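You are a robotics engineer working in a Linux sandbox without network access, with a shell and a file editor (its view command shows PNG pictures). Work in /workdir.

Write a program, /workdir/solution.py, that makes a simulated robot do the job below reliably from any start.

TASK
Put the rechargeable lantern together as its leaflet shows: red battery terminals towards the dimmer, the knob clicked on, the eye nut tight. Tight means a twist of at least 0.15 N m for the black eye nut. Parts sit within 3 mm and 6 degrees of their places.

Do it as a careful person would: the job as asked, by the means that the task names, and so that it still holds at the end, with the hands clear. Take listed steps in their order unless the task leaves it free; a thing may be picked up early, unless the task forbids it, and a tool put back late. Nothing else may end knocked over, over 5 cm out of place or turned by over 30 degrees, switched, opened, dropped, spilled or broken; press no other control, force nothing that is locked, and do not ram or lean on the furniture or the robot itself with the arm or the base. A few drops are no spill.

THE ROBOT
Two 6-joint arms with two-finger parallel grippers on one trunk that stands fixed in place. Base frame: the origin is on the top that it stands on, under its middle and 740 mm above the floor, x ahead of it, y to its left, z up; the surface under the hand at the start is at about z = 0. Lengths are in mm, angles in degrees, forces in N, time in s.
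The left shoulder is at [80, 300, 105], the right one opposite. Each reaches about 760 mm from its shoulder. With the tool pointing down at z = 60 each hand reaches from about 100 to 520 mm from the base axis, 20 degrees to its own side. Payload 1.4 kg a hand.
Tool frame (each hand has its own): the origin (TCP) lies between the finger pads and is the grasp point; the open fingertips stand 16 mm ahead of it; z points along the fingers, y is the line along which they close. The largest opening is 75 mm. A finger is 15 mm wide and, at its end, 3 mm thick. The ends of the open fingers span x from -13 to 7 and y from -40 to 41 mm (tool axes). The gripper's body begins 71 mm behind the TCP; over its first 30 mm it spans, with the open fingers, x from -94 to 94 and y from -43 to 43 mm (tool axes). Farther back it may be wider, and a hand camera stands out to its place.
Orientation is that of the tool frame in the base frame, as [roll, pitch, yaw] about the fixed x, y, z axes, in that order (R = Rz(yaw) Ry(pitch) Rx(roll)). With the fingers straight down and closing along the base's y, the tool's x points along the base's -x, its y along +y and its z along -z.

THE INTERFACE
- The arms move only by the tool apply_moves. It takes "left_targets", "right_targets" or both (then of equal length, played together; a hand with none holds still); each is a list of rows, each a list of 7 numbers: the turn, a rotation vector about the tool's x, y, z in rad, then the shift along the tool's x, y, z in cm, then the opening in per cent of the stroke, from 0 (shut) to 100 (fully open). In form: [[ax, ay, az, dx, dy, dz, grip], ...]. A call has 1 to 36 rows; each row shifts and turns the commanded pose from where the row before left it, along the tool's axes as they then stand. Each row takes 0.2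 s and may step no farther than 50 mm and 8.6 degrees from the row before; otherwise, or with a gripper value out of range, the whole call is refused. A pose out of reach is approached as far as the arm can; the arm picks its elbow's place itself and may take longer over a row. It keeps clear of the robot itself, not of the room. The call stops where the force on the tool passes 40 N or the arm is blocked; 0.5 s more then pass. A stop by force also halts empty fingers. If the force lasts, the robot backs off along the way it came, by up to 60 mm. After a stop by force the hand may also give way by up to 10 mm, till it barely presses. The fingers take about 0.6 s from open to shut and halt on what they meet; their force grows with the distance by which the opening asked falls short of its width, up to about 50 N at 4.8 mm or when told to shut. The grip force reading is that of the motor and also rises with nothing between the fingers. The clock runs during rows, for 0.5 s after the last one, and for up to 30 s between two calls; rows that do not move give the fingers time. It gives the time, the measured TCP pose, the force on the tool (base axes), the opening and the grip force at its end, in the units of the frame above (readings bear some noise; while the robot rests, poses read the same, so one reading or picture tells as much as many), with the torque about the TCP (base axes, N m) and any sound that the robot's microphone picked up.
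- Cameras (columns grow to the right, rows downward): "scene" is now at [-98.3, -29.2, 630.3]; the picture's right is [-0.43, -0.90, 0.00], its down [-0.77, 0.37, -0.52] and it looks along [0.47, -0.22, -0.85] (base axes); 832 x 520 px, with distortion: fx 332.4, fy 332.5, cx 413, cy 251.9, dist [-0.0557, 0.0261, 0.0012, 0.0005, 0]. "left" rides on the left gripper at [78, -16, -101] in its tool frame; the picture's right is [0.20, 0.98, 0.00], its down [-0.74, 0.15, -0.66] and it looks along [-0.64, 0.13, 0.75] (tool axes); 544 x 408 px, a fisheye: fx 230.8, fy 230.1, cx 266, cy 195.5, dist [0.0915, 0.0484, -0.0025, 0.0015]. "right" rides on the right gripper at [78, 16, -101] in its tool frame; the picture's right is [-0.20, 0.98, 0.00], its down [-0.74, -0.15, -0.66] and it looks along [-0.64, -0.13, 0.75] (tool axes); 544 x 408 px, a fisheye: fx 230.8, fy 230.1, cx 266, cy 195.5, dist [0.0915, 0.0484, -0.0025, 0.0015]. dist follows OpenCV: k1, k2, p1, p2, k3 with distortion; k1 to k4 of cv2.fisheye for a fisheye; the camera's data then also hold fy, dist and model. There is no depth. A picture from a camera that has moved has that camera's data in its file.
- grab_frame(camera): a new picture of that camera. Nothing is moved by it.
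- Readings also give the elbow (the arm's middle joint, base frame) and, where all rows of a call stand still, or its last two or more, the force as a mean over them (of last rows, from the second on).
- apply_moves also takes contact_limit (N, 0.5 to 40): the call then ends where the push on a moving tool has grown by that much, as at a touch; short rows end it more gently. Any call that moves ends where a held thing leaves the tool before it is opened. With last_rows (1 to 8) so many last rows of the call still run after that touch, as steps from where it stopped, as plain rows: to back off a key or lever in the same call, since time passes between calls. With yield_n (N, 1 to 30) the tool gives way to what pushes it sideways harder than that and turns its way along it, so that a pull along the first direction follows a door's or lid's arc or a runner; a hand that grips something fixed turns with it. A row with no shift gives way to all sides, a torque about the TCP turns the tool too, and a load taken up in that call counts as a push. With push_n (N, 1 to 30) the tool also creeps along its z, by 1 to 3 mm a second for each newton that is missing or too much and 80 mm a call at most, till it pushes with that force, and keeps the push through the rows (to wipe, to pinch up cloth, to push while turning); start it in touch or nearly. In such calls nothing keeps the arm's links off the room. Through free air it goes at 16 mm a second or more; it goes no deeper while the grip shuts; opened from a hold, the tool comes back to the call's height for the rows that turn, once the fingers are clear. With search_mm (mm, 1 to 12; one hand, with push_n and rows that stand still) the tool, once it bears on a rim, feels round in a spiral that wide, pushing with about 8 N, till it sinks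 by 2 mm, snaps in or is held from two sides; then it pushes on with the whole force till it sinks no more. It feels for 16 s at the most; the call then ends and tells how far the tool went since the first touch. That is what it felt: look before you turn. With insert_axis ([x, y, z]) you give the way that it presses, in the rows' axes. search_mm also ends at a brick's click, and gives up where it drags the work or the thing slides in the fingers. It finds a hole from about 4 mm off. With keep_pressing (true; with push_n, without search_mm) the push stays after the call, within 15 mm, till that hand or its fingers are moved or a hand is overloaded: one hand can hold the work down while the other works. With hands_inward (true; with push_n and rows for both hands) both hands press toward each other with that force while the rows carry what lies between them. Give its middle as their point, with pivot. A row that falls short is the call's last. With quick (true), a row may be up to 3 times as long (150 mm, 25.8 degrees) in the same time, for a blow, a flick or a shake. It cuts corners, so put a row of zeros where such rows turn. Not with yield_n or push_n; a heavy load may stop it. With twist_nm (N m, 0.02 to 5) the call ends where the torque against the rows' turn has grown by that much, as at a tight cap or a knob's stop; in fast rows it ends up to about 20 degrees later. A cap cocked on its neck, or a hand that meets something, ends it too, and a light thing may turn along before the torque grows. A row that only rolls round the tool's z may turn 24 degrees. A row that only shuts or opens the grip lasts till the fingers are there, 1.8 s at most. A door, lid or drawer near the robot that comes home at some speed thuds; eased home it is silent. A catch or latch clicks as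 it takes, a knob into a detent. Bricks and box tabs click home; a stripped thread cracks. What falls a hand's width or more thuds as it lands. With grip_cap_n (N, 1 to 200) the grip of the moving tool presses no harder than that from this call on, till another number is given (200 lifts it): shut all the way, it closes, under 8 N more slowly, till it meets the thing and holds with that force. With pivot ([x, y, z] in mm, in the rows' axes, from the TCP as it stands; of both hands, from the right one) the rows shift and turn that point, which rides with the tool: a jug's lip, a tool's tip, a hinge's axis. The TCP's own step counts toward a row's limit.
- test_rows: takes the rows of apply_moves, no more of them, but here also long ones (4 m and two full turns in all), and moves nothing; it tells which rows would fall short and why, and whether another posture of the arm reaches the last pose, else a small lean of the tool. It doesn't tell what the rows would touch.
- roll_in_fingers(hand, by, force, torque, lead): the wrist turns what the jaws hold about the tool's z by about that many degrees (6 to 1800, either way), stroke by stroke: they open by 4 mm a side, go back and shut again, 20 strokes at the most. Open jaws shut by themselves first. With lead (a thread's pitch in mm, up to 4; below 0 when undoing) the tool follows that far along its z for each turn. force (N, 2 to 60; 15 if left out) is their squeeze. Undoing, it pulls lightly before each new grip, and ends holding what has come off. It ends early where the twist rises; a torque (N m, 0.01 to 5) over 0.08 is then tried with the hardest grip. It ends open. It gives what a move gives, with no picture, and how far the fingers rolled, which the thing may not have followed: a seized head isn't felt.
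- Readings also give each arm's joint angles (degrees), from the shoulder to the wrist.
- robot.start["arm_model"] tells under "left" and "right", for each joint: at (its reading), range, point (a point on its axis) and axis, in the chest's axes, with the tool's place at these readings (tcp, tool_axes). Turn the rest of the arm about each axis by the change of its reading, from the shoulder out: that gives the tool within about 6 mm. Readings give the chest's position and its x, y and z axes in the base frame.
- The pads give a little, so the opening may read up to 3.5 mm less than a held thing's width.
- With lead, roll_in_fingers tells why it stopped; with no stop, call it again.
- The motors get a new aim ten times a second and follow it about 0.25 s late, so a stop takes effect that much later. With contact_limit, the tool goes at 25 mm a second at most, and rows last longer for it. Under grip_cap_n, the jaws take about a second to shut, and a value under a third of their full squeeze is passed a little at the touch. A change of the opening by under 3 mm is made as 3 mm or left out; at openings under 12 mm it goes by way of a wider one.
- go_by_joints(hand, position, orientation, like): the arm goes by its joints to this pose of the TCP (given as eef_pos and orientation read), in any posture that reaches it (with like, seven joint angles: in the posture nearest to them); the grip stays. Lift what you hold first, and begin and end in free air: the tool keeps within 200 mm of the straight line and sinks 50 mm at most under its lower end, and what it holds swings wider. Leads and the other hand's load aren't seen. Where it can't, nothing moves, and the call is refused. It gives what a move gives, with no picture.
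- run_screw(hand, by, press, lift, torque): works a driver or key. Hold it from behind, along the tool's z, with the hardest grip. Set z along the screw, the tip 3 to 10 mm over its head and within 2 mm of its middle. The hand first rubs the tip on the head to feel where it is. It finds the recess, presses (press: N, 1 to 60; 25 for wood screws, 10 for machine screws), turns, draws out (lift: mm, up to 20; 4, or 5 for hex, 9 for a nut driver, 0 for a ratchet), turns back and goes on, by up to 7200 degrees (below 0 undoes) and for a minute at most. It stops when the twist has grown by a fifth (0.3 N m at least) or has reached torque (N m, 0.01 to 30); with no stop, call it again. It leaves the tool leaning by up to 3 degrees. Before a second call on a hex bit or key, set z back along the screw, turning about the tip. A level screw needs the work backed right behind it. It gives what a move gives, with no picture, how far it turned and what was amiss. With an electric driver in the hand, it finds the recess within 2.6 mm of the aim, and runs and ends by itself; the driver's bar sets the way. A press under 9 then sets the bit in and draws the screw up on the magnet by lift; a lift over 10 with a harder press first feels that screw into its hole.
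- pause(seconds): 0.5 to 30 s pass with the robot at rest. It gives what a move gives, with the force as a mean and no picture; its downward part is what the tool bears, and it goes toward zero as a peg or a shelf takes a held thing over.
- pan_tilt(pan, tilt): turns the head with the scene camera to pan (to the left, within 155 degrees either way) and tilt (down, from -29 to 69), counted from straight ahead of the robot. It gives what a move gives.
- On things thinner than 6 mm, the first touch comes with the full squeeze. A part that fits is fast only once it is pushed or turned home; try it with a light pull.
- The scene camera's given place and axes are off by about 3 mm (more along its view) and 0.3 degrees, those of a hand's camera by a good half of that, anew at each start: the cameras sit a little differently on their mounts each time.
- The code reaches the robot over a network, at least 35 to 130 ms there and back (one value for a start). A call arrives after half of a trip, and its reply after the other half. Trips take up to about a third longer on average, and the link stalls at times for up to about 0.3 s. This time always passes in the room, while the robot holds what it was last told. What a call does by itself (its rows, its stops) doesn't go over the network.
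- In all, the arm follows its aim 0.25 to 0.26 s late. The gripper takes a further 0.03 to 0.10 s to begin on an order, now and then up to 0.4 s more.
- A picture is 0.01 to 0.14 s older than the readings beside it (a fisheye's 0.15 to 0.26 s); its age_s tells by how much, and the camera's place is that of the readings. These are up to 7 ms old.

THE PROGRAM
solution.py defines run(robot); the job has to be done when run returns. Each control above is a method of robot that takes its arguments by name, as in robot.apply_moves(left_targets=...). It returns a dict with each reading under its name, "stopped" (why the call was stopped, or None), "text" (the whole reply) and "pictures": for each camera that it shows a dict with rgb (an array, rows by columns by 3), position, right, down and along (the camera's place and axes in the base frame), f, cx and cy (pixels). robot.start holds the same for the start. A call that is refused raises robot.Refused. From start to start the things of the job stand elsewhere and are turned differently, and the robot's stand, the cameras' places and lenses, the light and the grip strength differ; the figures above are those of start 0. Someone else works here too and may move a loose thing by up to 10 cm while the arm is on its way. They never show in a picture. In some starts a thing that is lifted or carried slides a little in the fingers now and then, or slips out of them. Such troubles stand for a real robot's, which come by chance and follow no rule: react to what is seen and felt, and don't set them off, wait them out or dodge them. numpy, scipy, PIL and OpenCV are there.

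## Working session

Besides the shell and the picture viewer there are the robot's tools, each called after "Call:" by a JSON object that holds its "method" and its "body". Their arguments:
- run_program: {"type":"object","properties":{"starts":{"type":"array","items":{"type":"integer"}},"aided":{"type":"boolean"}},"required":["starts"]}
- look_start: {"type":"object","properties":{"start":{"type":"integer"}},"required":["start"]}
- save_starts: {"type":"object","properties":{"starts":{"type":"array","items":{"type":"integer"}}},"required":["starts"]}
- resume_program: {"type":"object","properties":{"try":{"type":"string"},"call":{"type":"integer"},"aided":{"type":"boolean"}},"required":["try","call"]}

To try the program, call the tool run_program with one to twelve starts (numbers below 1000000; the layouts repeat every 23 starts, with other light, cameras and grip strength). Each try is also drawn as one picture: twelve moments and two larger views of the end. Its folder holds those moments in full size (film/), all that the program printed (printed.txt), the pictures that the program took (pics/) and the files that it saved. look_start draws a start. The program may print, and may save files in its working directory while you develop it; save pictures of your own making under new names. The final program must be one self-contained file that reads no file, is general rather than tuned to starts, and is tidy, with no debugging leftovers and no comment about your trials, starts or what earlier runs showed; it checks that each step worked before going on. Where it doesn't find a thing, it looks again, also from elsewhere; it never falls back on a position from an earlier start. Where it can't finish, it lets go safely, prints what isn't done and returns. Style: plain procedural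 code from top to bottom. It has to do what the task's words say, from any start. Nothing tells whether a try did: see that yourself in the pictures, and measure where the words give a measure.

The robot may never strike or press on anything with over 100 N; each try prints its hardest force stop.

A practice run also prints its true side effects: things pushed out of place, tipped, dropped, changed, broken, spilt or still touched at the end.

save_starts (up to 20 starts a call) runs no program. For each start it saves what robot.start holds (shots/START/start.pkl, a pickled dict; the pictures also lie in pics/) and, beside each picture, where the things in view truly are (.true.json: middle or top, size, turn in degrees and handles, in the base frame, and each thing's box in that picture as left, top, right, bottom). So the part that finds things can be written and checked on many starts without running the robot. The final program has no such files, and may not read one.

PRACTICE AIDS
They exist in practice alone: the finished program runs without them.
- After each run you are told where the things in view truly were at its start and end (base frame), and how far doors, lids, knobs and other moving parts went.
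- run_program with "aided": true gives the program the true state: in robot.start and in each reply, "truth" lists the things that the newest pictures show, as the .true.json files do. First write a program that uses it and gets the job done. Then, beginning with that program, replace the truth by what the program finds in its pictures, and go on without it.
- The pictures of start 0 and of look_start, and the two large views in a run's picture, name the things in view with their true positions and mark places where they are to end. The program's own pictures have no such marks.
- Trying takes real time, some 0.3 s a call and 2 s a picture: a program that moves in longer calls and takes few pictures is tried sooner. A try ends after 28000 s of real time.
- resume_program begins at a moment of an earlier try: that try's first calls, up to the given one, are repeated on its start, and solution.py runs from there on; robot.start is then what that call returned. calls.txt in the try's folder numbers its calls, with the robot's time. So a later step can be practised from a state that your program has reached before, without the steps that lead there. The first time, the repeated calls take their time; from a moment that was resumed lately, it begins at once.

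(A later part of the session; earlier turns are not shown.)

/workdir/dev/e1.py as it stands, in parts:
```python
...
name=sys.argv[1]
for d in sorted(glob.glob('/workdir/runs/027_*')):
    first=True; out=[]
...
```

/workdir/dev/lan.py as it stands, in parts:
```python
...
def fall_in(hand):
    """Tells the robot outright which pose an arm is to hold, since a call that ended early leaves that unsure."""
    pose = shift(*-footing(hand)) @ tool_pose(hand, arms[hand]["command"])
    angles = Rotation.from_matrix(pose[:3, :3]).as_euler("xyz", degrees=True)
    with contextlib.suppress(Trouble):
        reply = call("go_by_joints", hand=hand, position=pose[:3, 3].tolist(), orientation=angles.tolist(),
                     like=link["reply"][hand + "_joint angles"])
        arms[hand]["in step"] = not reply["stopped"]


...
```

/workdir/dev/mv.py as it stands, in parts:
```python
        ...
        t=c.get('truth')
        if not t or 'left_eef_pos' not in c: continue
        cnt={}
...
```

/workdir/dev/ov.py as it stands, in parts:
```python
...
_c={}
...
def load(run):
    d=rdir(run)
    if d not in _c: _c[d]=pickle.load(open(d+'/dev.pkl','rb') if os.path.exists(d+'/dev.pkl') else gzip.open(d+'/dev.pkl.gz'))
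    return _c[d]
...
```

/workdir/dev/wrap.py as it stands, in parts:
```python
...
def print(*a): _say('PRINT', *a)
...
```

View /workdir/runs/031_start180/film.png

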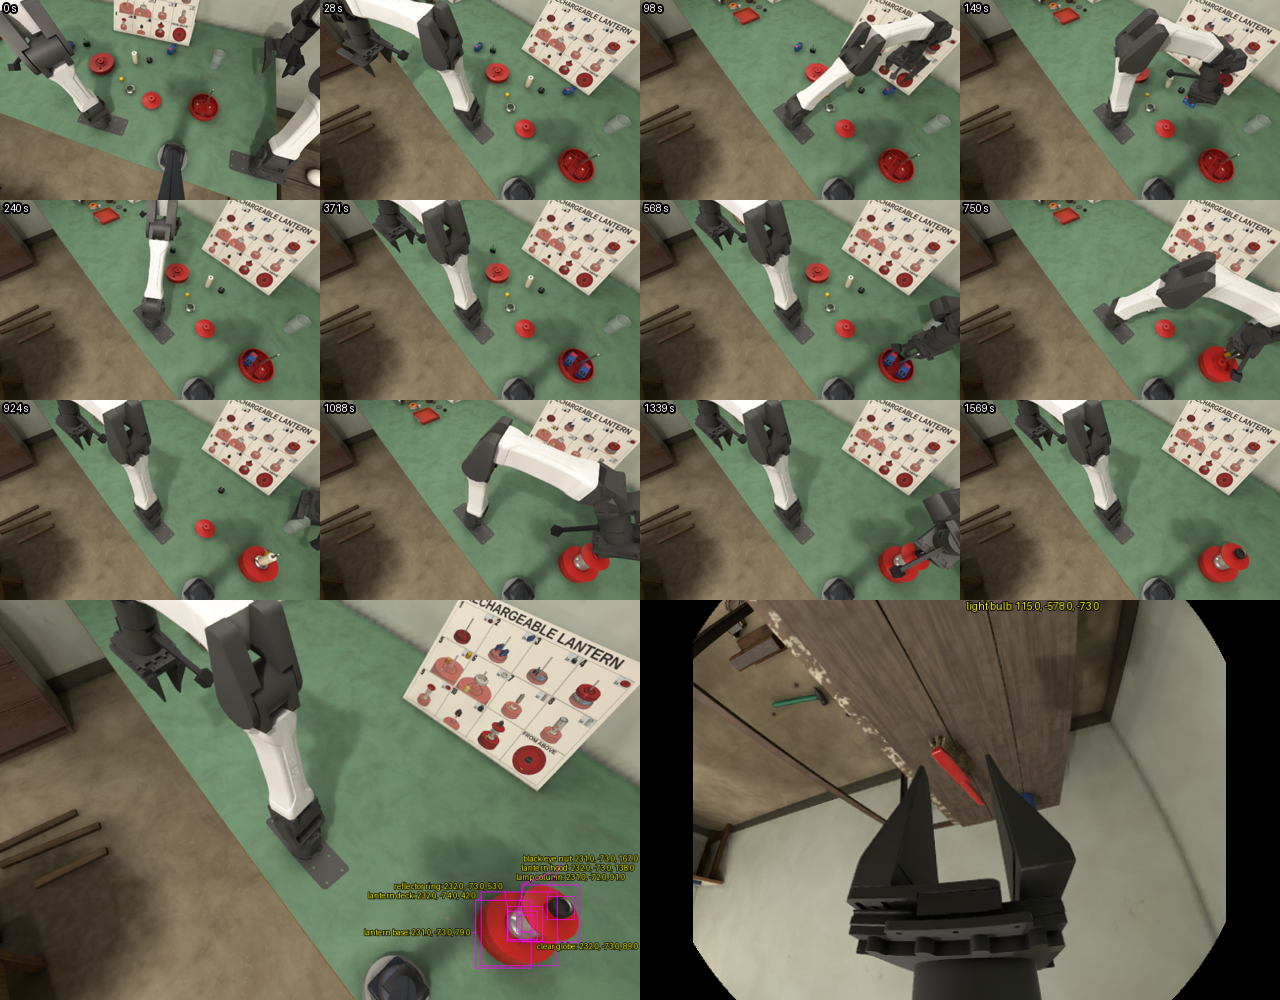

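```bash
cd /workdir/dev; W=200 ./lg 31_180 440 490 | cut -c1-220; echo; W=200 ./lg 31_173 105 150 | cut -c1-220
```

```text
[ 442] !! heard: snap
[ 443] press_home(left,21) z 66.5
[ 445] check_hold(left,knob) -> left q0.76 s0 d[ 0.05 0.03 -0.1 -0.01 0. -0.01] held [ 3.67 0.29 19.81] mid [270.39 -72.51 54.81] yaw 112 tilt 0.2 TRUE [269.0, -72.0, 55.0] 106.0 0
[ 445] refine(left,base) -> True q0.87 s2 <231.9,-73.6,0.1,93>
[ 445] -> <0.0,-38.0,48.0,20> 
[ 445] let_go(left)
[ 451] sits(left,knob) -> True q0.82 s0 d[-0.05 0.05 -0.19 -0.81 0.71 -0.13] [ -0. -38. 48.] tilt [-0. 0.]
[ 451] refine(left,knob,5) -> True q0.80 s0 d[ 0.02 0.07 -0.15 -0.06 0.04 -0.09] [ -0. -37.93 47.85] tilt [0.02 0.07]
[ 451] TRUTH [('tern base', [231.0, -73.0, 79.0], 92.0, 0, [0.0, 159.0]), ('mmer knob', [269.0, -72.0, 56.0], 106.0, 0, [48.0, 63.0])]
[ 454] -> True errors [ 0.75 0.12 -0.05 0.02 2.16 -4.56] [-3.2 0.4 -0.3 0. 0.1 -0. -0.1 -3.7 0. ]
[ 454] plan_part(reflector,10)
[ 454] -> (left,(<-1.8,-5.0,16.7,70>,(0.6,0,44,None,0)),None) tilt 20/0
[ 454] pick(left,reflector,(<-1.8,-5.0,16.7,70>,(0.6,0,44,None,0)))
[ 459] settle(left,<226.1,243.4,41.6,70>,2) err [-0.63 0.26 0.02] [0.12 0.03 0.14]
[ 461] settle(left,<226.1,243.3,16.7,70>,1.1) err [-0.5 0.16 0.82] [-0.13 -0.09 0.03]
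[ 462] refine(left,reflector,6) -> True q0.89 s5 <227.9,248.3,0.0,0>
[ 463] set_gap(left,0){'grip_cap_n': 35} gap 42.8 force 31.0
[ 465] check_hold(left,reflector) -> left q0.88 s3 d[ 0.34 0.45 0.69 -0.28 -0.26 0.02] held [-0.4 0.17 17.33] mid [226.88 249.5 58.89] yaw 0 tilt 0.2 TRUE [226.0, 248.0, 58.0] -134.0 0
[ 465] mount(left,reflector)
[ 468] check_hold(left,reflector) -> left q0.81 s4 d[-0.06 0.25 0.64 -0.3 -0.15 0.02] held [ 0.02 0.02 16.81] mid [229.22 -71.22 175.9 ] yaw -78 tilt 0.7 TRUE [226.0, -70.0, 172.0] 148.0 1
[ 471] -> 190.0 
[ 471] line_up(left,reflector,190.0)
[ 472] settle(left,<226.9,-73.0,82.8,-9>,2,[0, 0, 17]) err [-0.02 -0.65 0.82] [ 0.11 -0.09 0.25]
[ 473] check_hold(left,reflector) -> left q0.85 s1 d[ 0.01 -0.05 0.14 -0.03 -0.27 0.04] held [-0. 0.06 16.66] mid [232.14 -74.28 74.21] yaw -78 tilt 0.3 TRUE [231.0, -74.0, 72.0] 148.0 1
[ 473] refine(left,base) -> True q0.95 s4 <232.5,-73.6,0.1,92>
[ 474] settle(left,<226.8,-72.9,80.7,-9>,0.8,[0, 0, 17]) err [0.3 0.1 0.04] [-0.08 0.12 0.01]
[ 474] -> <226.8,-72.9,62.7,-9> 
[ 474] push_in(left,reflector,<226.8,-72.9,62.7,-9>)
[ 474] feel_in(left,reflector,<226.8,-72.9,62.7,-9>,14,0.6,0)
[ 477] -> <226.8,-72.9,62.7,-9> 
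[ 481] check_hold(left,reflector) -> left q0.85 s1 d[-0.01 0.01 0.2 -0.19 -0.13 0.01] held [ 0.1 0.06 16.49] mid [231.91 -72.91 57.95] yaw -78 tilt 0.5 TRUE [231.0, -73.0, 55.0] 148.0 1
[ 481] refine(left,base) -> True q0.88 s5 <232.3,-73.5,0.1,92>
[ 481] -> <0.0,0.0,47.0,-170> 
[ 481] let_go(left)
[ 483] !! stopped in row 1 (left hand): the force on the tool passed its limit at 40 N (the readings are from after the stop); the commanded pose is now the measured one
[ 489] sits(left,reflector) -> True q0.91 s1 d[-0.34 0.49 0.45 -0.09 -1.2 0.09] [ 0. 0. 47.] tilt [ 0. -0.]
[ 489] refine(left,reflector,5) -> True q0.92 s2 d[-0.11 0.28 0.03 -0.09 -0.22 -0.13] [ 0.16 -0.26 47.03] tilt [ 0.23 -0.05]
[ 489] TRUTH [('tern base', [231.0, -73.0, 79.0], 92.0, 0, [0.0, 159.0]), ('ctor ring', [232.0, -73.0, 54.0], 146.0, 0, [47.0, 60.0])]

[ 107] -> 0.0 
[ 107] line_up(right,first battery,0.0)
[ 108] settle(right,<198.7,-556.3,56.7,130>,2,[24, 0, 27]) err [ 0.71 0.34 -1.52] [-0.22 0.36 -0.28]
[ 109] check_hold(right,first battery) -> right q0.75 s10 d[ 0.43 0.09 -0.81 -0.09 -0.28 -0.15] held [25.21 -0.14 27.43] mid [ 202.68 -559.75 35.45] yaw 130 tilt 0.8 TRUE [205.0, -555.0, 36.0] 131.0 1
[ 109] refine(right,base) -> True q0.89 s4 <221.1,-578.0,0.0,130>
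[ 113] settle(right,<199.1,-555.9,55.5,131>,0.8,[24, 0, 27]) err [ 0.31 1.69 -1.24] [-0.3 0.2 0.2]
[ 113] -> <199.1,-555.9,41.5,131> 
[ 113] push_in(right,first battery,<199.1,-555.9,41.5,131>)
[ 113] feel_in(right,first battery,<199.1,-555.9,41.5,131>,10,0.5,0.6)
[ 115] -> <199.1,-555.9,41.5,131> 
[ 119] !! right hand out of reach, approached as far as the arm can: row 1 (row 1: the arm would meet the robot's body; short by 12.0 mm and 2.0 degrees)
[ 120] !! right hand out of reach, approached as far as the arm can: row 1 (row 1: the arm would meet the robot's body; short by 30.0 mm and 6.0 degrees)
[ 121] !! right hand out of reach, approached as far as the arm can: row 1 (row 1: the arm would meet the robot's body; short by 36.0 mm and 7.0 degrees)
[ 122] press_home(right,21) z 37.4
[ 124] check_hold(right,first battery) -> right q0.77 s0 d[-0.1 -0.02 -0.6 -0.07 -0.09 -0.08] held [25.62 -0.13 27.95] mid [ 198.09 -559.84 16.92] yaw 130 tilt 1.5 TRUE [205.0, -555.0, 21.0] 131.0 0
[ 124] refine(right,base) -> False q0.27 s8 <221.1,-578.0,0.0,130>
[ 124] -> <26.0,3.0,4.5,0> 
[ 124] let_go(right)
[ 127] !! right hand out of reach, approached as far as the arm can: row 1 (row 1: the arm would meet the robot's body; short by 4.0 mm and 1.0 degrees)
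[ 127] TROUBLE in mount the right hand was stopped: out of reach
[ 127] TROUBLE in place_part the right hand was stopped: out of reach
[ 127] PRINT Trying again: the right hand was stopped: out of reach.
[ 127] recover()
[ 131] TRUTH [('tern base', [215.0, -557.0, 79.0], 128.0, 0, [0.0, 159.0]), ('e battery', [197.0, -537.0, 22.0], 128.0, 1, [4.0, 39.0])]
[ 135] -> True errors [-0.46 0.12 0.48 1.41 -0.02 -2.19] [-1. -0.2 0.5 -0.1 -0.2 0.1 6.7 0.9 0. ]
[ 135] plan_part(second battery,10)
[ 135] -> (right,(<-0.0,-2.4,34.7,-90>,(17,0,22,(90,270),0)),<380.0,-280.0,0.0,0>) tilt -25/0
[ 135] pick(right,second battery,(<-0.0,-2.4,34.7,-90>,(17,0,22,(90,270),0)))
[ 142] settle(right,<413.2,-360.3,59.6,124>,2) err [ 0.77 -0.02 -0.31] [-0.07 -0.17 -0.02]
[ 143] sight(right,column) -> False m0.17 <393.4,-421.2,0.0,0>
[ 143] refine(right,first battery) -> False q0.21 s2 d[ 0.16 -0.02 -0.83 0.12 0.05 -0.04] [26. 3. 4.5] tilt [-0. 0.]
[ 147] settle(right,<413.3,-360.4,34.6,124>,1.1) err [-0.54 -0.28 -0.89] [-0.1 -0.05 -0.2 ]
[ 148] refine(right,second battery,6) -> True q0.79 s12 <414.8,-362.6,-0.1,-146>
[ 149] set_gap(right,0){'grip_cap_n': 200} gap 21.4 force 57.1
```

```bash
cd /workdir/runs; for d in 02[5-7]_* 031_*; do echo -n "$d: "; awk '/mount\(.*knob/{on=1} /plan_part\(refl/{on=0} on&&/snap/{printf "snap%s ", substr($0,1,6)} on&&/press_knob/{printf "PRESS "} on&&/press_home/{printf "ph%s ",substr($0,1,6)} on&&/TRUTH/{match($0,/knob., \[[^]]*\]/); printf "%s",substr($0,RSTART,RLENGTH)}' $d/log.txt; echo; done
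```

```text
025_start109: 
025_start110: snap[ 375] ph[ 376] knob', [483.0, -237.0, 56.0]
025_start113: 
025_start114: ph[ 565] snap[ 569] knob', [361.0, -92.0, 57.0]
025_start115: snap[ 279] ph[ 280] knob', [356.0, -190.0, 56.0]
025_start117: snap[ 342] ph[ 343] knob', [356.0, -167.0, 56.0]
025_start118: snap[ 374] ph[ 375] knob', [355.0, -191.0, 56.0]
025_start119: snap[ 385] ph[ 386] knob', [414.0, 25.0, 56.0]
025_start120: 
025_start121: snap[ 268] ph[ 269] knob', [362.0, -362.0, 56.0]
025_start122: snap[ 473] ph[ 474] knob', [344.0, -334.0, 56.0]
025_start130: snap[ 306] ph[ 307] knob', [298.0, -24.0, 56.0]
026_start23: 
027_start143: ph[ 442] PRESS snap[ 467] ph[ 468] knob', [362.0, -65.0, 56.0]
027_start144: snap[ 293] ph[ 294] knob', [343.0, -422.0, 56.0]
027_start145: snap[ 523] ph[ 524] knob', [390.0, -75.0, 56.0]
027_start146: ph[ 307] PRESS snap[ 332] ph[ 333] knob', [89.0, -530.0, 56.0]
027_start147: snap[ 316] ph[ 317] knob', [368.0, -117.0, 56.0]
027_start148: snap[ 466] ph[ 467] knob', [250.0, -574.0, 56.0]
027_start151: snap[ 922] ph[ 923] knob', [288.0, -142.0, 56.0]
027_start152: snap[ 307] ph[ 308] knob', [259.0, -84.0, 56.0]
027_start155: snap[ 435] ph[ 436] knob', [364.0, 142.0, 56.0]
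027_start156: snap[ 319] ph[ 320] knob', [481.0, -235.0, 56.0]
027_start159: snap[ 650] ph[ 651] knob', [312.0, -200.0, 56.0]
027_start160: snap[ 624] ph[ 625] knob', [357.0, -104.0, 56.0]
031_start161: snap[ 316] ph[ 317] knob', [356.0, -190.0, 56.0]
031_start162: snap[ 393] ph[ 394] knob', [305.0, -175.0, 56.0]
031_start163: snap[ 348] ph[ 349] knob', [355.0, -167.0, 56.0]
031_start164: snap[ 361] ph[ 362] knob', [354.0, -190.0, 56.0]
031_start165: snap[ 348] ph[ 349] knob', [198.0, 72.0, 56.0]
031_start172: snap[ 322] ph[ 323] knob', [351.0, -170.0, 56.0]
031_start173: snap[ 361] ph[ 362] knob', [245.0, -533.0, 56.0]
031_start176: snap[ 319] ph[ 320] knob', [298.0, -24.0, 56.0]
031_start177: snap[ 448] ph[ 449] knob', [379.0, -77.0, 56.0]
031_start179: snap[ 320] ph[ 321] knob', [481.0, -235.0, 56.0]
031_start180: snap[ 442] ph[ 443] knob', [269.0, -72.0, 56.0]
031_start181: snap[ 366] ph[ 367] knob', [283.0, -431.0, 56.0]
```

```bash
cd /workdir/dev; cat rel.py; python3 rel.py 31_180 473 490 left reflector;  W=200 ./lg 25_114 555 580 | cut -c1-200
```

```text
from ov import *
# rel.py run from to hand name [step]: true part pose relative to its seat (base axes), base pose, force in base-part axes
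KN=dict(base='lantern base', battery='battery', dimmer='switch', deck='deck', knob='knob', reflector='reflector', column='column', globe='globe', hood='hood', nut='eye nut')
r,a,b,h,name=sys.argv[1],int(sys.argv[2]),int(sys.argv[3]),sys.argv[4],sys.argv[5].replace('_',' '); st=int(sys.argv[6]) if len(sys.argv)>6 else 1; B=None
for n,k,kw,c in load(r)['calls']:
    t=c.get('truth')
    if t: B=([x for x in t if 'lantern base' in x['name']] or [B])[0]
    if t and a<=n<=b and h+'_eef_pos' in c and (n-a)%st==0:
        P=[x for x in t if KN[KIND[name]] in x['name']]
        if not P: continue
        x=min(P,key=lambda x:norm(np.array(x['centre'])-c[h+'_eef_pos']))
        F=shift(*B['centre'][:2])@turn(Z,B['yaw'])@SEAT[name]
        d=moved(inv(F),np.array([x['centre'],c[h+'_eef_pos']]))
        print(n,'d',d[0,:2].round(1),'foot',x['foot_top_z'][0]-SEAT[name][2,3],'yaw',int((x['yaw']-B['yaw']+180)%360-180),'tilt',x['tilt'],'base',[int(v) for v in B['centre'][:2]],int(B['yaw']),'hand',d[1].round(1),'F',(F[:3,:3].T@c[h+'_ft_force']).round().astype(int))
474 d [-1.  0.] foot 15.0 yaw 56 tilt 1 base [231, -73] 92 hand [ 7.1  3.6 32.2] F [-3  0  2]
475 d [-1.  0.] foot 14.0 yaw 56 tilt 1 base [231, -73] 92 hand [ 7.   4.5 31.7] F [2 0 1]
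476 d [ 0. -0.] foot 5.0 yaw 56 tilt 1 base [231, -73] 92 hand [ 7.9  2.1 21.9] F [0 0 2]
477 d [-1.  0.] foot 0.0 yaw 56 tilt 1 base [231, -73] 92 hand [ 7.5  2.4 17.3] F [0 0 1]
478 d [ 0. -0.] foot 1.0 yaw 56 tilt 1 base [231, -73] 92 hand [ 8.4  2.4 18.6] F [ 2  1 -2]
479 d [ 0. -0.] foot 1.0 yaw 56 tilt 1 base [231, -73] 92 hand [ 8.4  2.4 18.5] F [ 2  0 -2]
480 d [ 0. -0.] foot 1.0 yaw 56 tilt 1 base [231, -73] 92 hand [ 8.4  2.4 18.5] F [ 2  0 -2]
482 d [ 0. -0.] foot 1.0 yaw 56 tilt 1 base [231, -73] 92 hand [ 8.1  3.6 18. ] F [0 0 1]
483 d [-0. -1.] foot 0.0 yaw 54 tilt 0 base [231, -73] 92 hand [ 9.2  2.7 20.3] F [-2  0  1]
484 d [-0. -1.] foot 0.0 yaw 54 tilt 0 base [231, -73] 92 hand [ 9.2  2.6 20.3] F [-1 -1  0]
485 d [-0. -1.] foot 0.0 yaw 54 tilt 0 base [231, -73] 92 hand [  7.6   1.2 124. ] F [ 3  0 -2]
486 d [-0. -1.] foot 0.0 yaw 54 tilt 0 base [231, -73] 92 hand [  8.    1.3 125.4] F [ 3  0 -2]
488 d [-0. -1.] foot 0.0 yaw 54 tilt 0 base [231, -73] 92 hand [ 61.8 -17.3 170.2] F [-1  1  0]
[ 558] -> <351.2,-97.5,67.0,-65> 
[ 565] press_home(right,21) z 66.3
[ 567] check_hold(right,knob) -> right q0.45 s0 d[-0.04 0.02 -0.02 -0.04 -0.01 0.01] held [ 3.38 -0.44 19. ] mid [352.19 -98.07 54.87] yaw -165 tilt 0.7 TRUE [361.0, -92.0, 57.0] -38.0 0
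[ 567] refine(right,base) -> True q0.89 s3 <374.3,-129.8,-0.0,-145>
[ 567] -> <0.0,-38.0,48.0,-20> 
[ 567] let_go(right)
[ 569] !! heard: snap
[ 573] sits(right,knob) -> True q0.89 s0 d[ 0.19 0.08 0.14 -0.97 -0.16 0.07] [ -0. -38. 48.] tilt [-0. 0.]
[ 573] refine(right,knob,5) -> True q0.89 s1 d[ 0.12 0.08 -0.02 -0.1 -0.02 0.03] [ 0.14 -37.96 47.98] tilt [0.01 0.1 ]
[ 573] TRUTH [('tern base', [383.0, -122.0, 79.0], -143.0, 0, [0.0, 159.0]), ('mmer knob', [361.0, -92.0, 57.0], -38.0, 0, [49.0, 64.0])]
[ 576] sight(right,reflector) -> False m0.37 q0.23 s24 <578.3,-487.3,-0.0,-0>
[ 576] -> True errors [-1.24 1.08 0.33 3.47 1.6 1.19] [ 0.11 1.21 -0.5 -0.26 -0.16 -0.12]
[ 576] plan_part(reflector,10)
[ 576] -> (right,(<-2.4,-0.4,18.3,-170>,(0.6,0,44,None,0)),<360.0,-420.0,0.0,0>) tilt -25/0
[ 576] pick(right,reflector,(<-2.4,-0.4,18.3,-170>,(0.6,0,44,None,0)))
[ 580] sight(right,globe) -> False m0.77 q0.30 s26 <507.2,-341.1,-0.0,-0>
```

```bash
cd /workdir/dev; python3 rel.py 31_173 114 134 right first_battery; cat > e2.py <<'E'
from ov import *
for d in sorted(glob.glob('/workdir/runs/027_*')+glob.glob('/workdir/runs/031_*')):
    last=None
    for n,k,kw,c in load(d)['calls']:
        if k=='go_by_joints':
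            h=kw['hand']; print(d[-12:],n,h,'dt',round(c['time']-last['time'],1),np.array(c[h+'_eef_pos'])-last[h+'_eef_pos'],c['stopped'],c['text'][:90].replace('\n','|'))
        if 'left_eef_pos' in c: last=c
    import ov; ov._c.clear()
E
python3 e2.py
```

```text
114 d [0.6 0.8] foot 6.5 yaw 1 tilt 0 base [225, -574] 130 hand [-0.4 12.2 51.7] F [ 2 -2  1]
115 d [ 0. -0.] foot 1.5 yaw 1 tilt 1 base [225, -574] 130 hand [-0.5  9.9 47.5] F [1 1 2]
116 d [ 0. -0.] foot 1.5 yaw 1 tilt 0 base [225, -574] 130 hand [-0.5 11.  46.9] F [2 0 3]
117 d [ 0. -0.] foot 0.5 yaw 1 tilt 1 base [225, -574] 130 hand [ 0.6 12.5 45.8] F [-2 -2  2]
118 d [ 0.  -0.5] foot -0.5 yaw 0 tilt 1 base [224, -573] 131 hand [ 0.4 11.5 43.3] F [2 1 8]
119 d [ 0.  -0.5] foot -0.5 yaw 0 tilt 1 base [224, -573] 131 hand [ 1.  11.9 42.2] F [ 2  0 12]
120 d [ 0.  -0.5] foot -0.5 yaw 0 tilt 1 base [224, -573] 131 hand [ 1.  11.9 42.1] F [ 2  0 11]
121 d [ 0.  -0.5] foot -0.5 yaw 0 tilt 1 base [224, -573] 131 hand [ 1.  11.9 42.1] F [ 2  1 10]
122 d [ 0.  -0.5] foot -0.5 yaw 0 tilt 0 base [224, -573] 131 hand [ 1.4 12.4 42. ] F [ 0  0 11]
123 d [ 0.  -0.5] foot -0.5 yaw 0 tilt 0 base [224, -573] 131 hand [ 1.6 13.5 41.4] F [ 1 -2 10]
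125 d [-0.7  0.2] foot -0.5 yaw 0 tilt 0 base [224, -573] 131 hand [ 1.5 13.6 41.3] F [ 1 -1 12]
126 d [-0.7  0.2] foot -0.5 yaw 0 tilt 0 base [224, -573] 131 hand [ 6.1 11.9 35.1] F [-1 -3 10]
127 d [-0.7  0.2] foot -0.5 yaw 0 tilt 0 base [224, -573] 131 hand [ 6.  11.9 35. ] F [ 0 -2  9]
128 d [ 0.  -0.5] foot -0.5 yaw 0 tilt 0 base [224, -574] 131 hand [ 6.4 10.4 34.4] F [ 1 -2  8]
129 d [ 0.8 -1.1] foot -0.5 yaw 0 tilt 1 base [215, -557] 128 hand [12.8  8.5 43.6] F [-2  0 -2]
130 d [ 0.8 -1.1] foot -0.5 yaw 0 tilt 1 base [215, -557] 128 hand [12.8  8.5 43.5] F [-1  0 -2]
131 d [ 0.8 -1.1] foot -0.5 yaw 0 tilt 1 base [215, -557] 128 hand [12.8  8.5 43.5] F [-1 -1 -1]
132 d [ 0.8 -1.1] foot -0.5 yaw 0 tilt 1 base [215, -557] 128 hand [-11.1  14.6  81. ] F [ 0 -2 -3]
134 d [ 0.8 -1.1] foot -0.5 yaw 0 tilt 1 base [215, -557] 128 hand [   4.3 -302.8  111.6] F [0 2 0]
027_start143 421 right dt 1.0 [-1.4 -0.5  3.7] None time: 803.9|left_eef_pos: [-158.5, 560.9, 228.5]|left_orientation: [179.4, 20.8, -49.9]|le
027_start144 487 right dt 0.9 [0. 0. 0.] None time: 796.2|left_eef_pos: [0.5, 632.6, 227.0]|left_orientation: [-179.9, 19.9, -80.2]|left
027_start145 319 left dt 0.9 [-0.1 -0.5  0.2] None time: 529.9|left_eef_pos: [413.8, 335.9, 67.1]|left_orientation: [-177.5, 4.5, -67.9]|left
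027_start145 360 right dt 0.8 [0. 0. 0.] None time: 605.6|left_eef_pos: [-4.1, 642.3, 231.4]|left_orientation: [179.3, 23.2, -81.9]|left
027_start145 386 right dt 0.8 [0. 0. 0.] None time: 645.4|left_eef_pos: [-3.0, 642.0, 230.9]|left_orientation: [179.4, 23.1, -82.0]|left
027_start145 452 left dt 0.8 [ 0.5 -0.6 -1.5] None time: 754.5|left_eef_pos: [-2.5, 641.4, 229.3]|left_orientation: [179.4, 22.8, -82.1]|left
027_start148 203 right dt 0.9 [21.1 12.9 33.4] None time: 345.9|left_eef_pos: [-120.7, 583.9, 232.9]|left_orientation: [-178.2, 21.2, -59.0]|l
027_start148 221 left dt 0.7 [ 0.2 -0.1  0.1] None time: 375.1|left_eef_pos: [-120.5, 583.8, 233.1]|left_orientation: [-178.3, 21.3, -59.1]|l
027_start151 362 right dt 0.8 [0. 0. 0.] None time: 518.6|left_eef_pos: [0.3, 630.7, 226.4]|left_orientation: [179.7, 19.7, -80.0]|left_
027_start151 376 left dt 0.8 [0.1 0.1 0.7] None time: 557.9|left_eef_pos: [0.4, 630.8, 227.1]|left_orientation: [179.7, 19.8, -80.0]|left_
027_start159 127 right dt 0.9 [16.6  9.6 23.3] None time: 212.2|left_eef_pos: [1.3, 630.3, 221.7]|left_orientation: [179.8, 19.6, -79.7]|left_
027_start159 565 left dt 0.7 [-0.4 -1.4 -0.6] None time: 843.3|left_eef_pos: [1.1, 629.0, 221.3]|left_orientation: [179.8, 19.3, -79.6]|left_
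027_start160 160 right dt 0.9 [-0.2  0.   0.1] None time: 255.4|left_eef_pos: [0.6, 631.7, 226.2]|left_orientation: [-180.0, 20.2, -79.9]|left
027_start160 218 left dt 0.8 [0. 0. 0.] None time: 348.4|left_eef_pos: [0.6, 631.7, 226.2]|left_orientation: [-180.0, 20.2, -79.9]|left
031_start163 531 right dt 0.8 [ -4.6   0.2 -15.2] None time: 830.3|left_eef_pos: [-55.4, 608.1, 223.1]|left_orientation: [-178.9, 17.8, -68.8]|le
031_start173 132 right dt 0.9 [  9.9 -22.6  37.5] None time: 230.6|left_eef_pos: [3.0, 631.4, 226.1]|left_orientation: [-179.8, 20.2, -80.6]|left
031_start173 492 right dt 0.9 [-0.1 -0.1  0.1] None time: 777.8|left_eef_pos: [2.7, 631.2, 225.6]|left_orientation: [-179.8, 20.1, -80.5]|left
031_start173 527 right dt 0.9 [ 1.  -0.4  2.1] None time: 822.5|left_eef_pos: [2.1, 630.9, 225.7]|left_orientation: [-179.8, 20.1, -80.4]|left
031_start177 108 right dt 0.8 [0. 0. 0.] None time: 208.2|left_eef_pos: [5.4, 624.4, 224.3]|left_orientation: [179.6, 17.9, -83.6]|left_
031_start177 112 left dt 0.8 [0. 0. 0.] None time: 220.4|left_eef_pos: [5.4, 624.4, 224.3]|left_orientation: [179.6, 17.9, -83.6]|left_
031_start180 486 left dt 0.9 [-0.1  0.3  1.4] None time: 812.2|left_eef_pos: [229.4, -65.1, 172.4]|left_orientation: [179.0, -19.1, -3.1]|lef
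031_start180 541 right dt 0.9 [ 0.2 -0.1  0. ] None time: 896.7|left_eef_pos: [6.9, 633.4, 230.3]|left_orientation: [-176.2, 20.4, -74.4]|left
```

```bash
cd /workdir/dev; W=200 ./lg 31_163 505 540 | cut -c1-200; cat > e2.py <<'E'
from ov import *
for n,k,kw,c in load('31_163')['calls']:
    if 518<=n<=533 and 'right_eef_pos' in c: print(n,k,c['right_eef_pos'],c['right_orientation'],c['right_ft_force'],c['right_joint angles'],[l for l in c['text'].split('\n') if ':' not in l[:30] or 'allow' in l])
E
python3 e2.py
```

```text
[ 507] check_hold(right,globe) -> right q0.93 s0 d[-0.11 0.02 0.08 -0.13 -0.02 -0.05] held [31.51 -0.79 75.46] mid [ 330.18 -298.09 205.09] yaw 51 tilt 1.1 TRUE [327.0, -298.0, 205.0] 134.0 1
[ 508] sight(right,nut) -> False m0.53 None <315.6,-362.7,0.0,0>
[ 510] -> 190.0 
[ 510] line_up(right,globe,190.0)
[ 511] settle(right,<379.3,-195.2,144.8,-169>,2,[32, -1, 75]) err [-0.66 1.41 0.58] [-0.07 0.2 -0.19]
[ 512] check_hold(right,globe) -> right q0.73 s1 d[-0.12 0.1 -0.05 -0.01 0.09 -0.01] held [31.69 -0.79 75.44] mid [ 380.88 -193.6 105.68] yaw 52 tilt 0.4 TRUE [379.0, -194.0, 106.0] 135.0 1
[ 512] refine(right,base) -> True q0.94 s1 <381.5,-194.8,0.1,-138>
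[ 515] settle(right,<379.5,-195.2,142.9,-169>,0.8,[32, -1, 75]) err [ 0.29 -0.53 -0.04] [ 0.13 -0.01 0.11]
[ 515] -> <379.5,-195.2,128.9,-169> 
[ 515] push_in(right,globe,<379.5,-195.2,128.9,-169>)
[ 515] feel_in(right,globe,<379.5,-195.2,128.9,-169>,10,0.6,0)
[ 517] -> <379.5,-195.2,128.9,-169> 
[ 520] check_hold(right,globe) -> right q0.73 s2 d[ 0.05 0.04 -0.58 1.86 1.79 1.14] held [31.91 -0.73 75.97] mid [ 384.67 -194.66 88.2 ] yaw 53 tilt 2.4 TRUE [382.0, -195.0, 89.0] 135.0 0
[ 520] refine(right,base) -> True q0.89 s1 <381.5,-194.9,0.1,-138>
[ 520] -> <0.0,0.0,47.0,-170> 
[ 520] let_go(right)
[ 526] sits(right,globe) -> True q0.66 s1 d[ 0.17 0.14 -1.13 1.11 0.94 0.04] [ 0. 0. 47.] tilt [ 0. -0.]
[ 526] refine(right,globe,5) -> True q0.67 s2 d[ 0.18 0.01 -0.33 0.38 0.26 -0.12] [-0.17 -0.04 46.67] tilt [-0.33 0.33]
[ 526] TRUTH [('tern base', [380.0, -195.0, 79.0], -138.0, 0, [0.0, 159.0]), ('ear globe', [381.0, -195.0, 89.0], 135.0, 0, [47.0, 131.0])]
[ 529] -> True errors [ 0.3 0.29 -0.13 1.15 -0.71 -4.07] [-1.9 0.1 -0.6 -0.1 -0.1 -0.2 4.4 -1. 0. ]
[ 529] plan_part(hood,10)
[ 529] -> (right,(<-6.4,0.0,33.5,180>,(17.5,0,28,None,0)),<340.0,-480.0,0.0,0>) tilt -50/0
[ 529] pick(right,hood,(<-6.4,0.0,33.5,180>,(17.5,0,28,None,0)))
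[ 536] settle(right,<715.5,-332.1,58.6,180>,2) err [ 0.15 -0.55 -1.24] [ 0.05 0.03 -0.03]
518 apply_moves [380.2, -192.6, 130.7] [177.9, 25.9, -173.5] [0.4, -0.3, 3.1] [18.7, -0.1, 0.0, 104.5, 49.7, 93.2, 10.9] ["right joints allow a turn about the tool's z of: [110.0, -130.0]"]
519 apply_moves [380.5, -193.0, 131.0] [177.9, 26.0, -173.5] [1.7, 0.6, 2.7] [18.6, -0.1, 0.0, 104.5, 49.7, 93.2, 10.9] ["right joints allow a turn about the tool's z of: [110.0, -130.0]"]
521 apply_moves [380.5, -193.0, 131.1] [177.8, 26.0, -173.5] [1.0, 1.0, 0.4] [18.6, -0.1, 0.0, 104.5, 49.7, 93.2, 10.9] ["right joints allow a turn about the tool's z of: [110.0, -130.0]"]
522 apply_moves [380.5, -193.0, 131.0] [177.9, 26.0, -173.6] [1.2, 0.8, 0.8] [18.6, -0.1, 0.0, 104.5, 49.7, 93.3, 11.1] ["right joints allow a turn about the tool's z of: [110.0, -130.0]"]
523 apply_moves [382.7, -192.7, 248.0] [177.6, 26.7, -173.8] [-2.4, -1.3, -3.2] [18.5, 5.7, 0.0, 71.0, 76.6, 93.1, 11.0] ["right joints allow a turn about the tool's z of: [110.0, -130.0]"]
525 apply_moves [321.4, -209.7, 239.0] [178.4, 26.3, -170.1] [2.0, -0.7, 0.4] [19.3, -8.4, 0.0, 86.8, 75.4, 92.6, 8.4] ["right joints allow a turn about the tool's z of: [110.0, -130.0]"]
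528 apply_moves [683.6, -328.6, 84.0] [176.8, 41.3, 173.9] [-2.2, -0.1, 0.2] [-3.1, 63.5, 0.0, 24.0, 51.2, 88.7, 2.2] ["right joints allow a turn about the tool's z of: [110.0, -120.0]"]
530 apply_moves [683.2, -328.4, 85.4] [176.9, 41.2, 174.2] [3.0, 0.7, -0.4] [-3.1, 63.9, 0.0, 22.9, 51.9, 88.6, 2.0] ["right joints allow a turn about the tool's z of: [110.0, -120.0]"]
531 go_by_joints [678.6, -328.2, 70.2] [177.0, 39.3, 174.2] [6.7, -0.7, 0.7] [-3.1, 63.3, 0.0, 26.6, 50.7, 88.6, 2.0] []
533 apply_moves [713.7, -331.5, 97.7] [175.9, 51.4, 173.4] [4.6, 0.2, -1.0] [-3.3, 58.2, 0.0, 37.1, 33.2, 88.5, 2.0] ["right joints allow a turn about the tool's z of: [110.0, -120.0]"]
```

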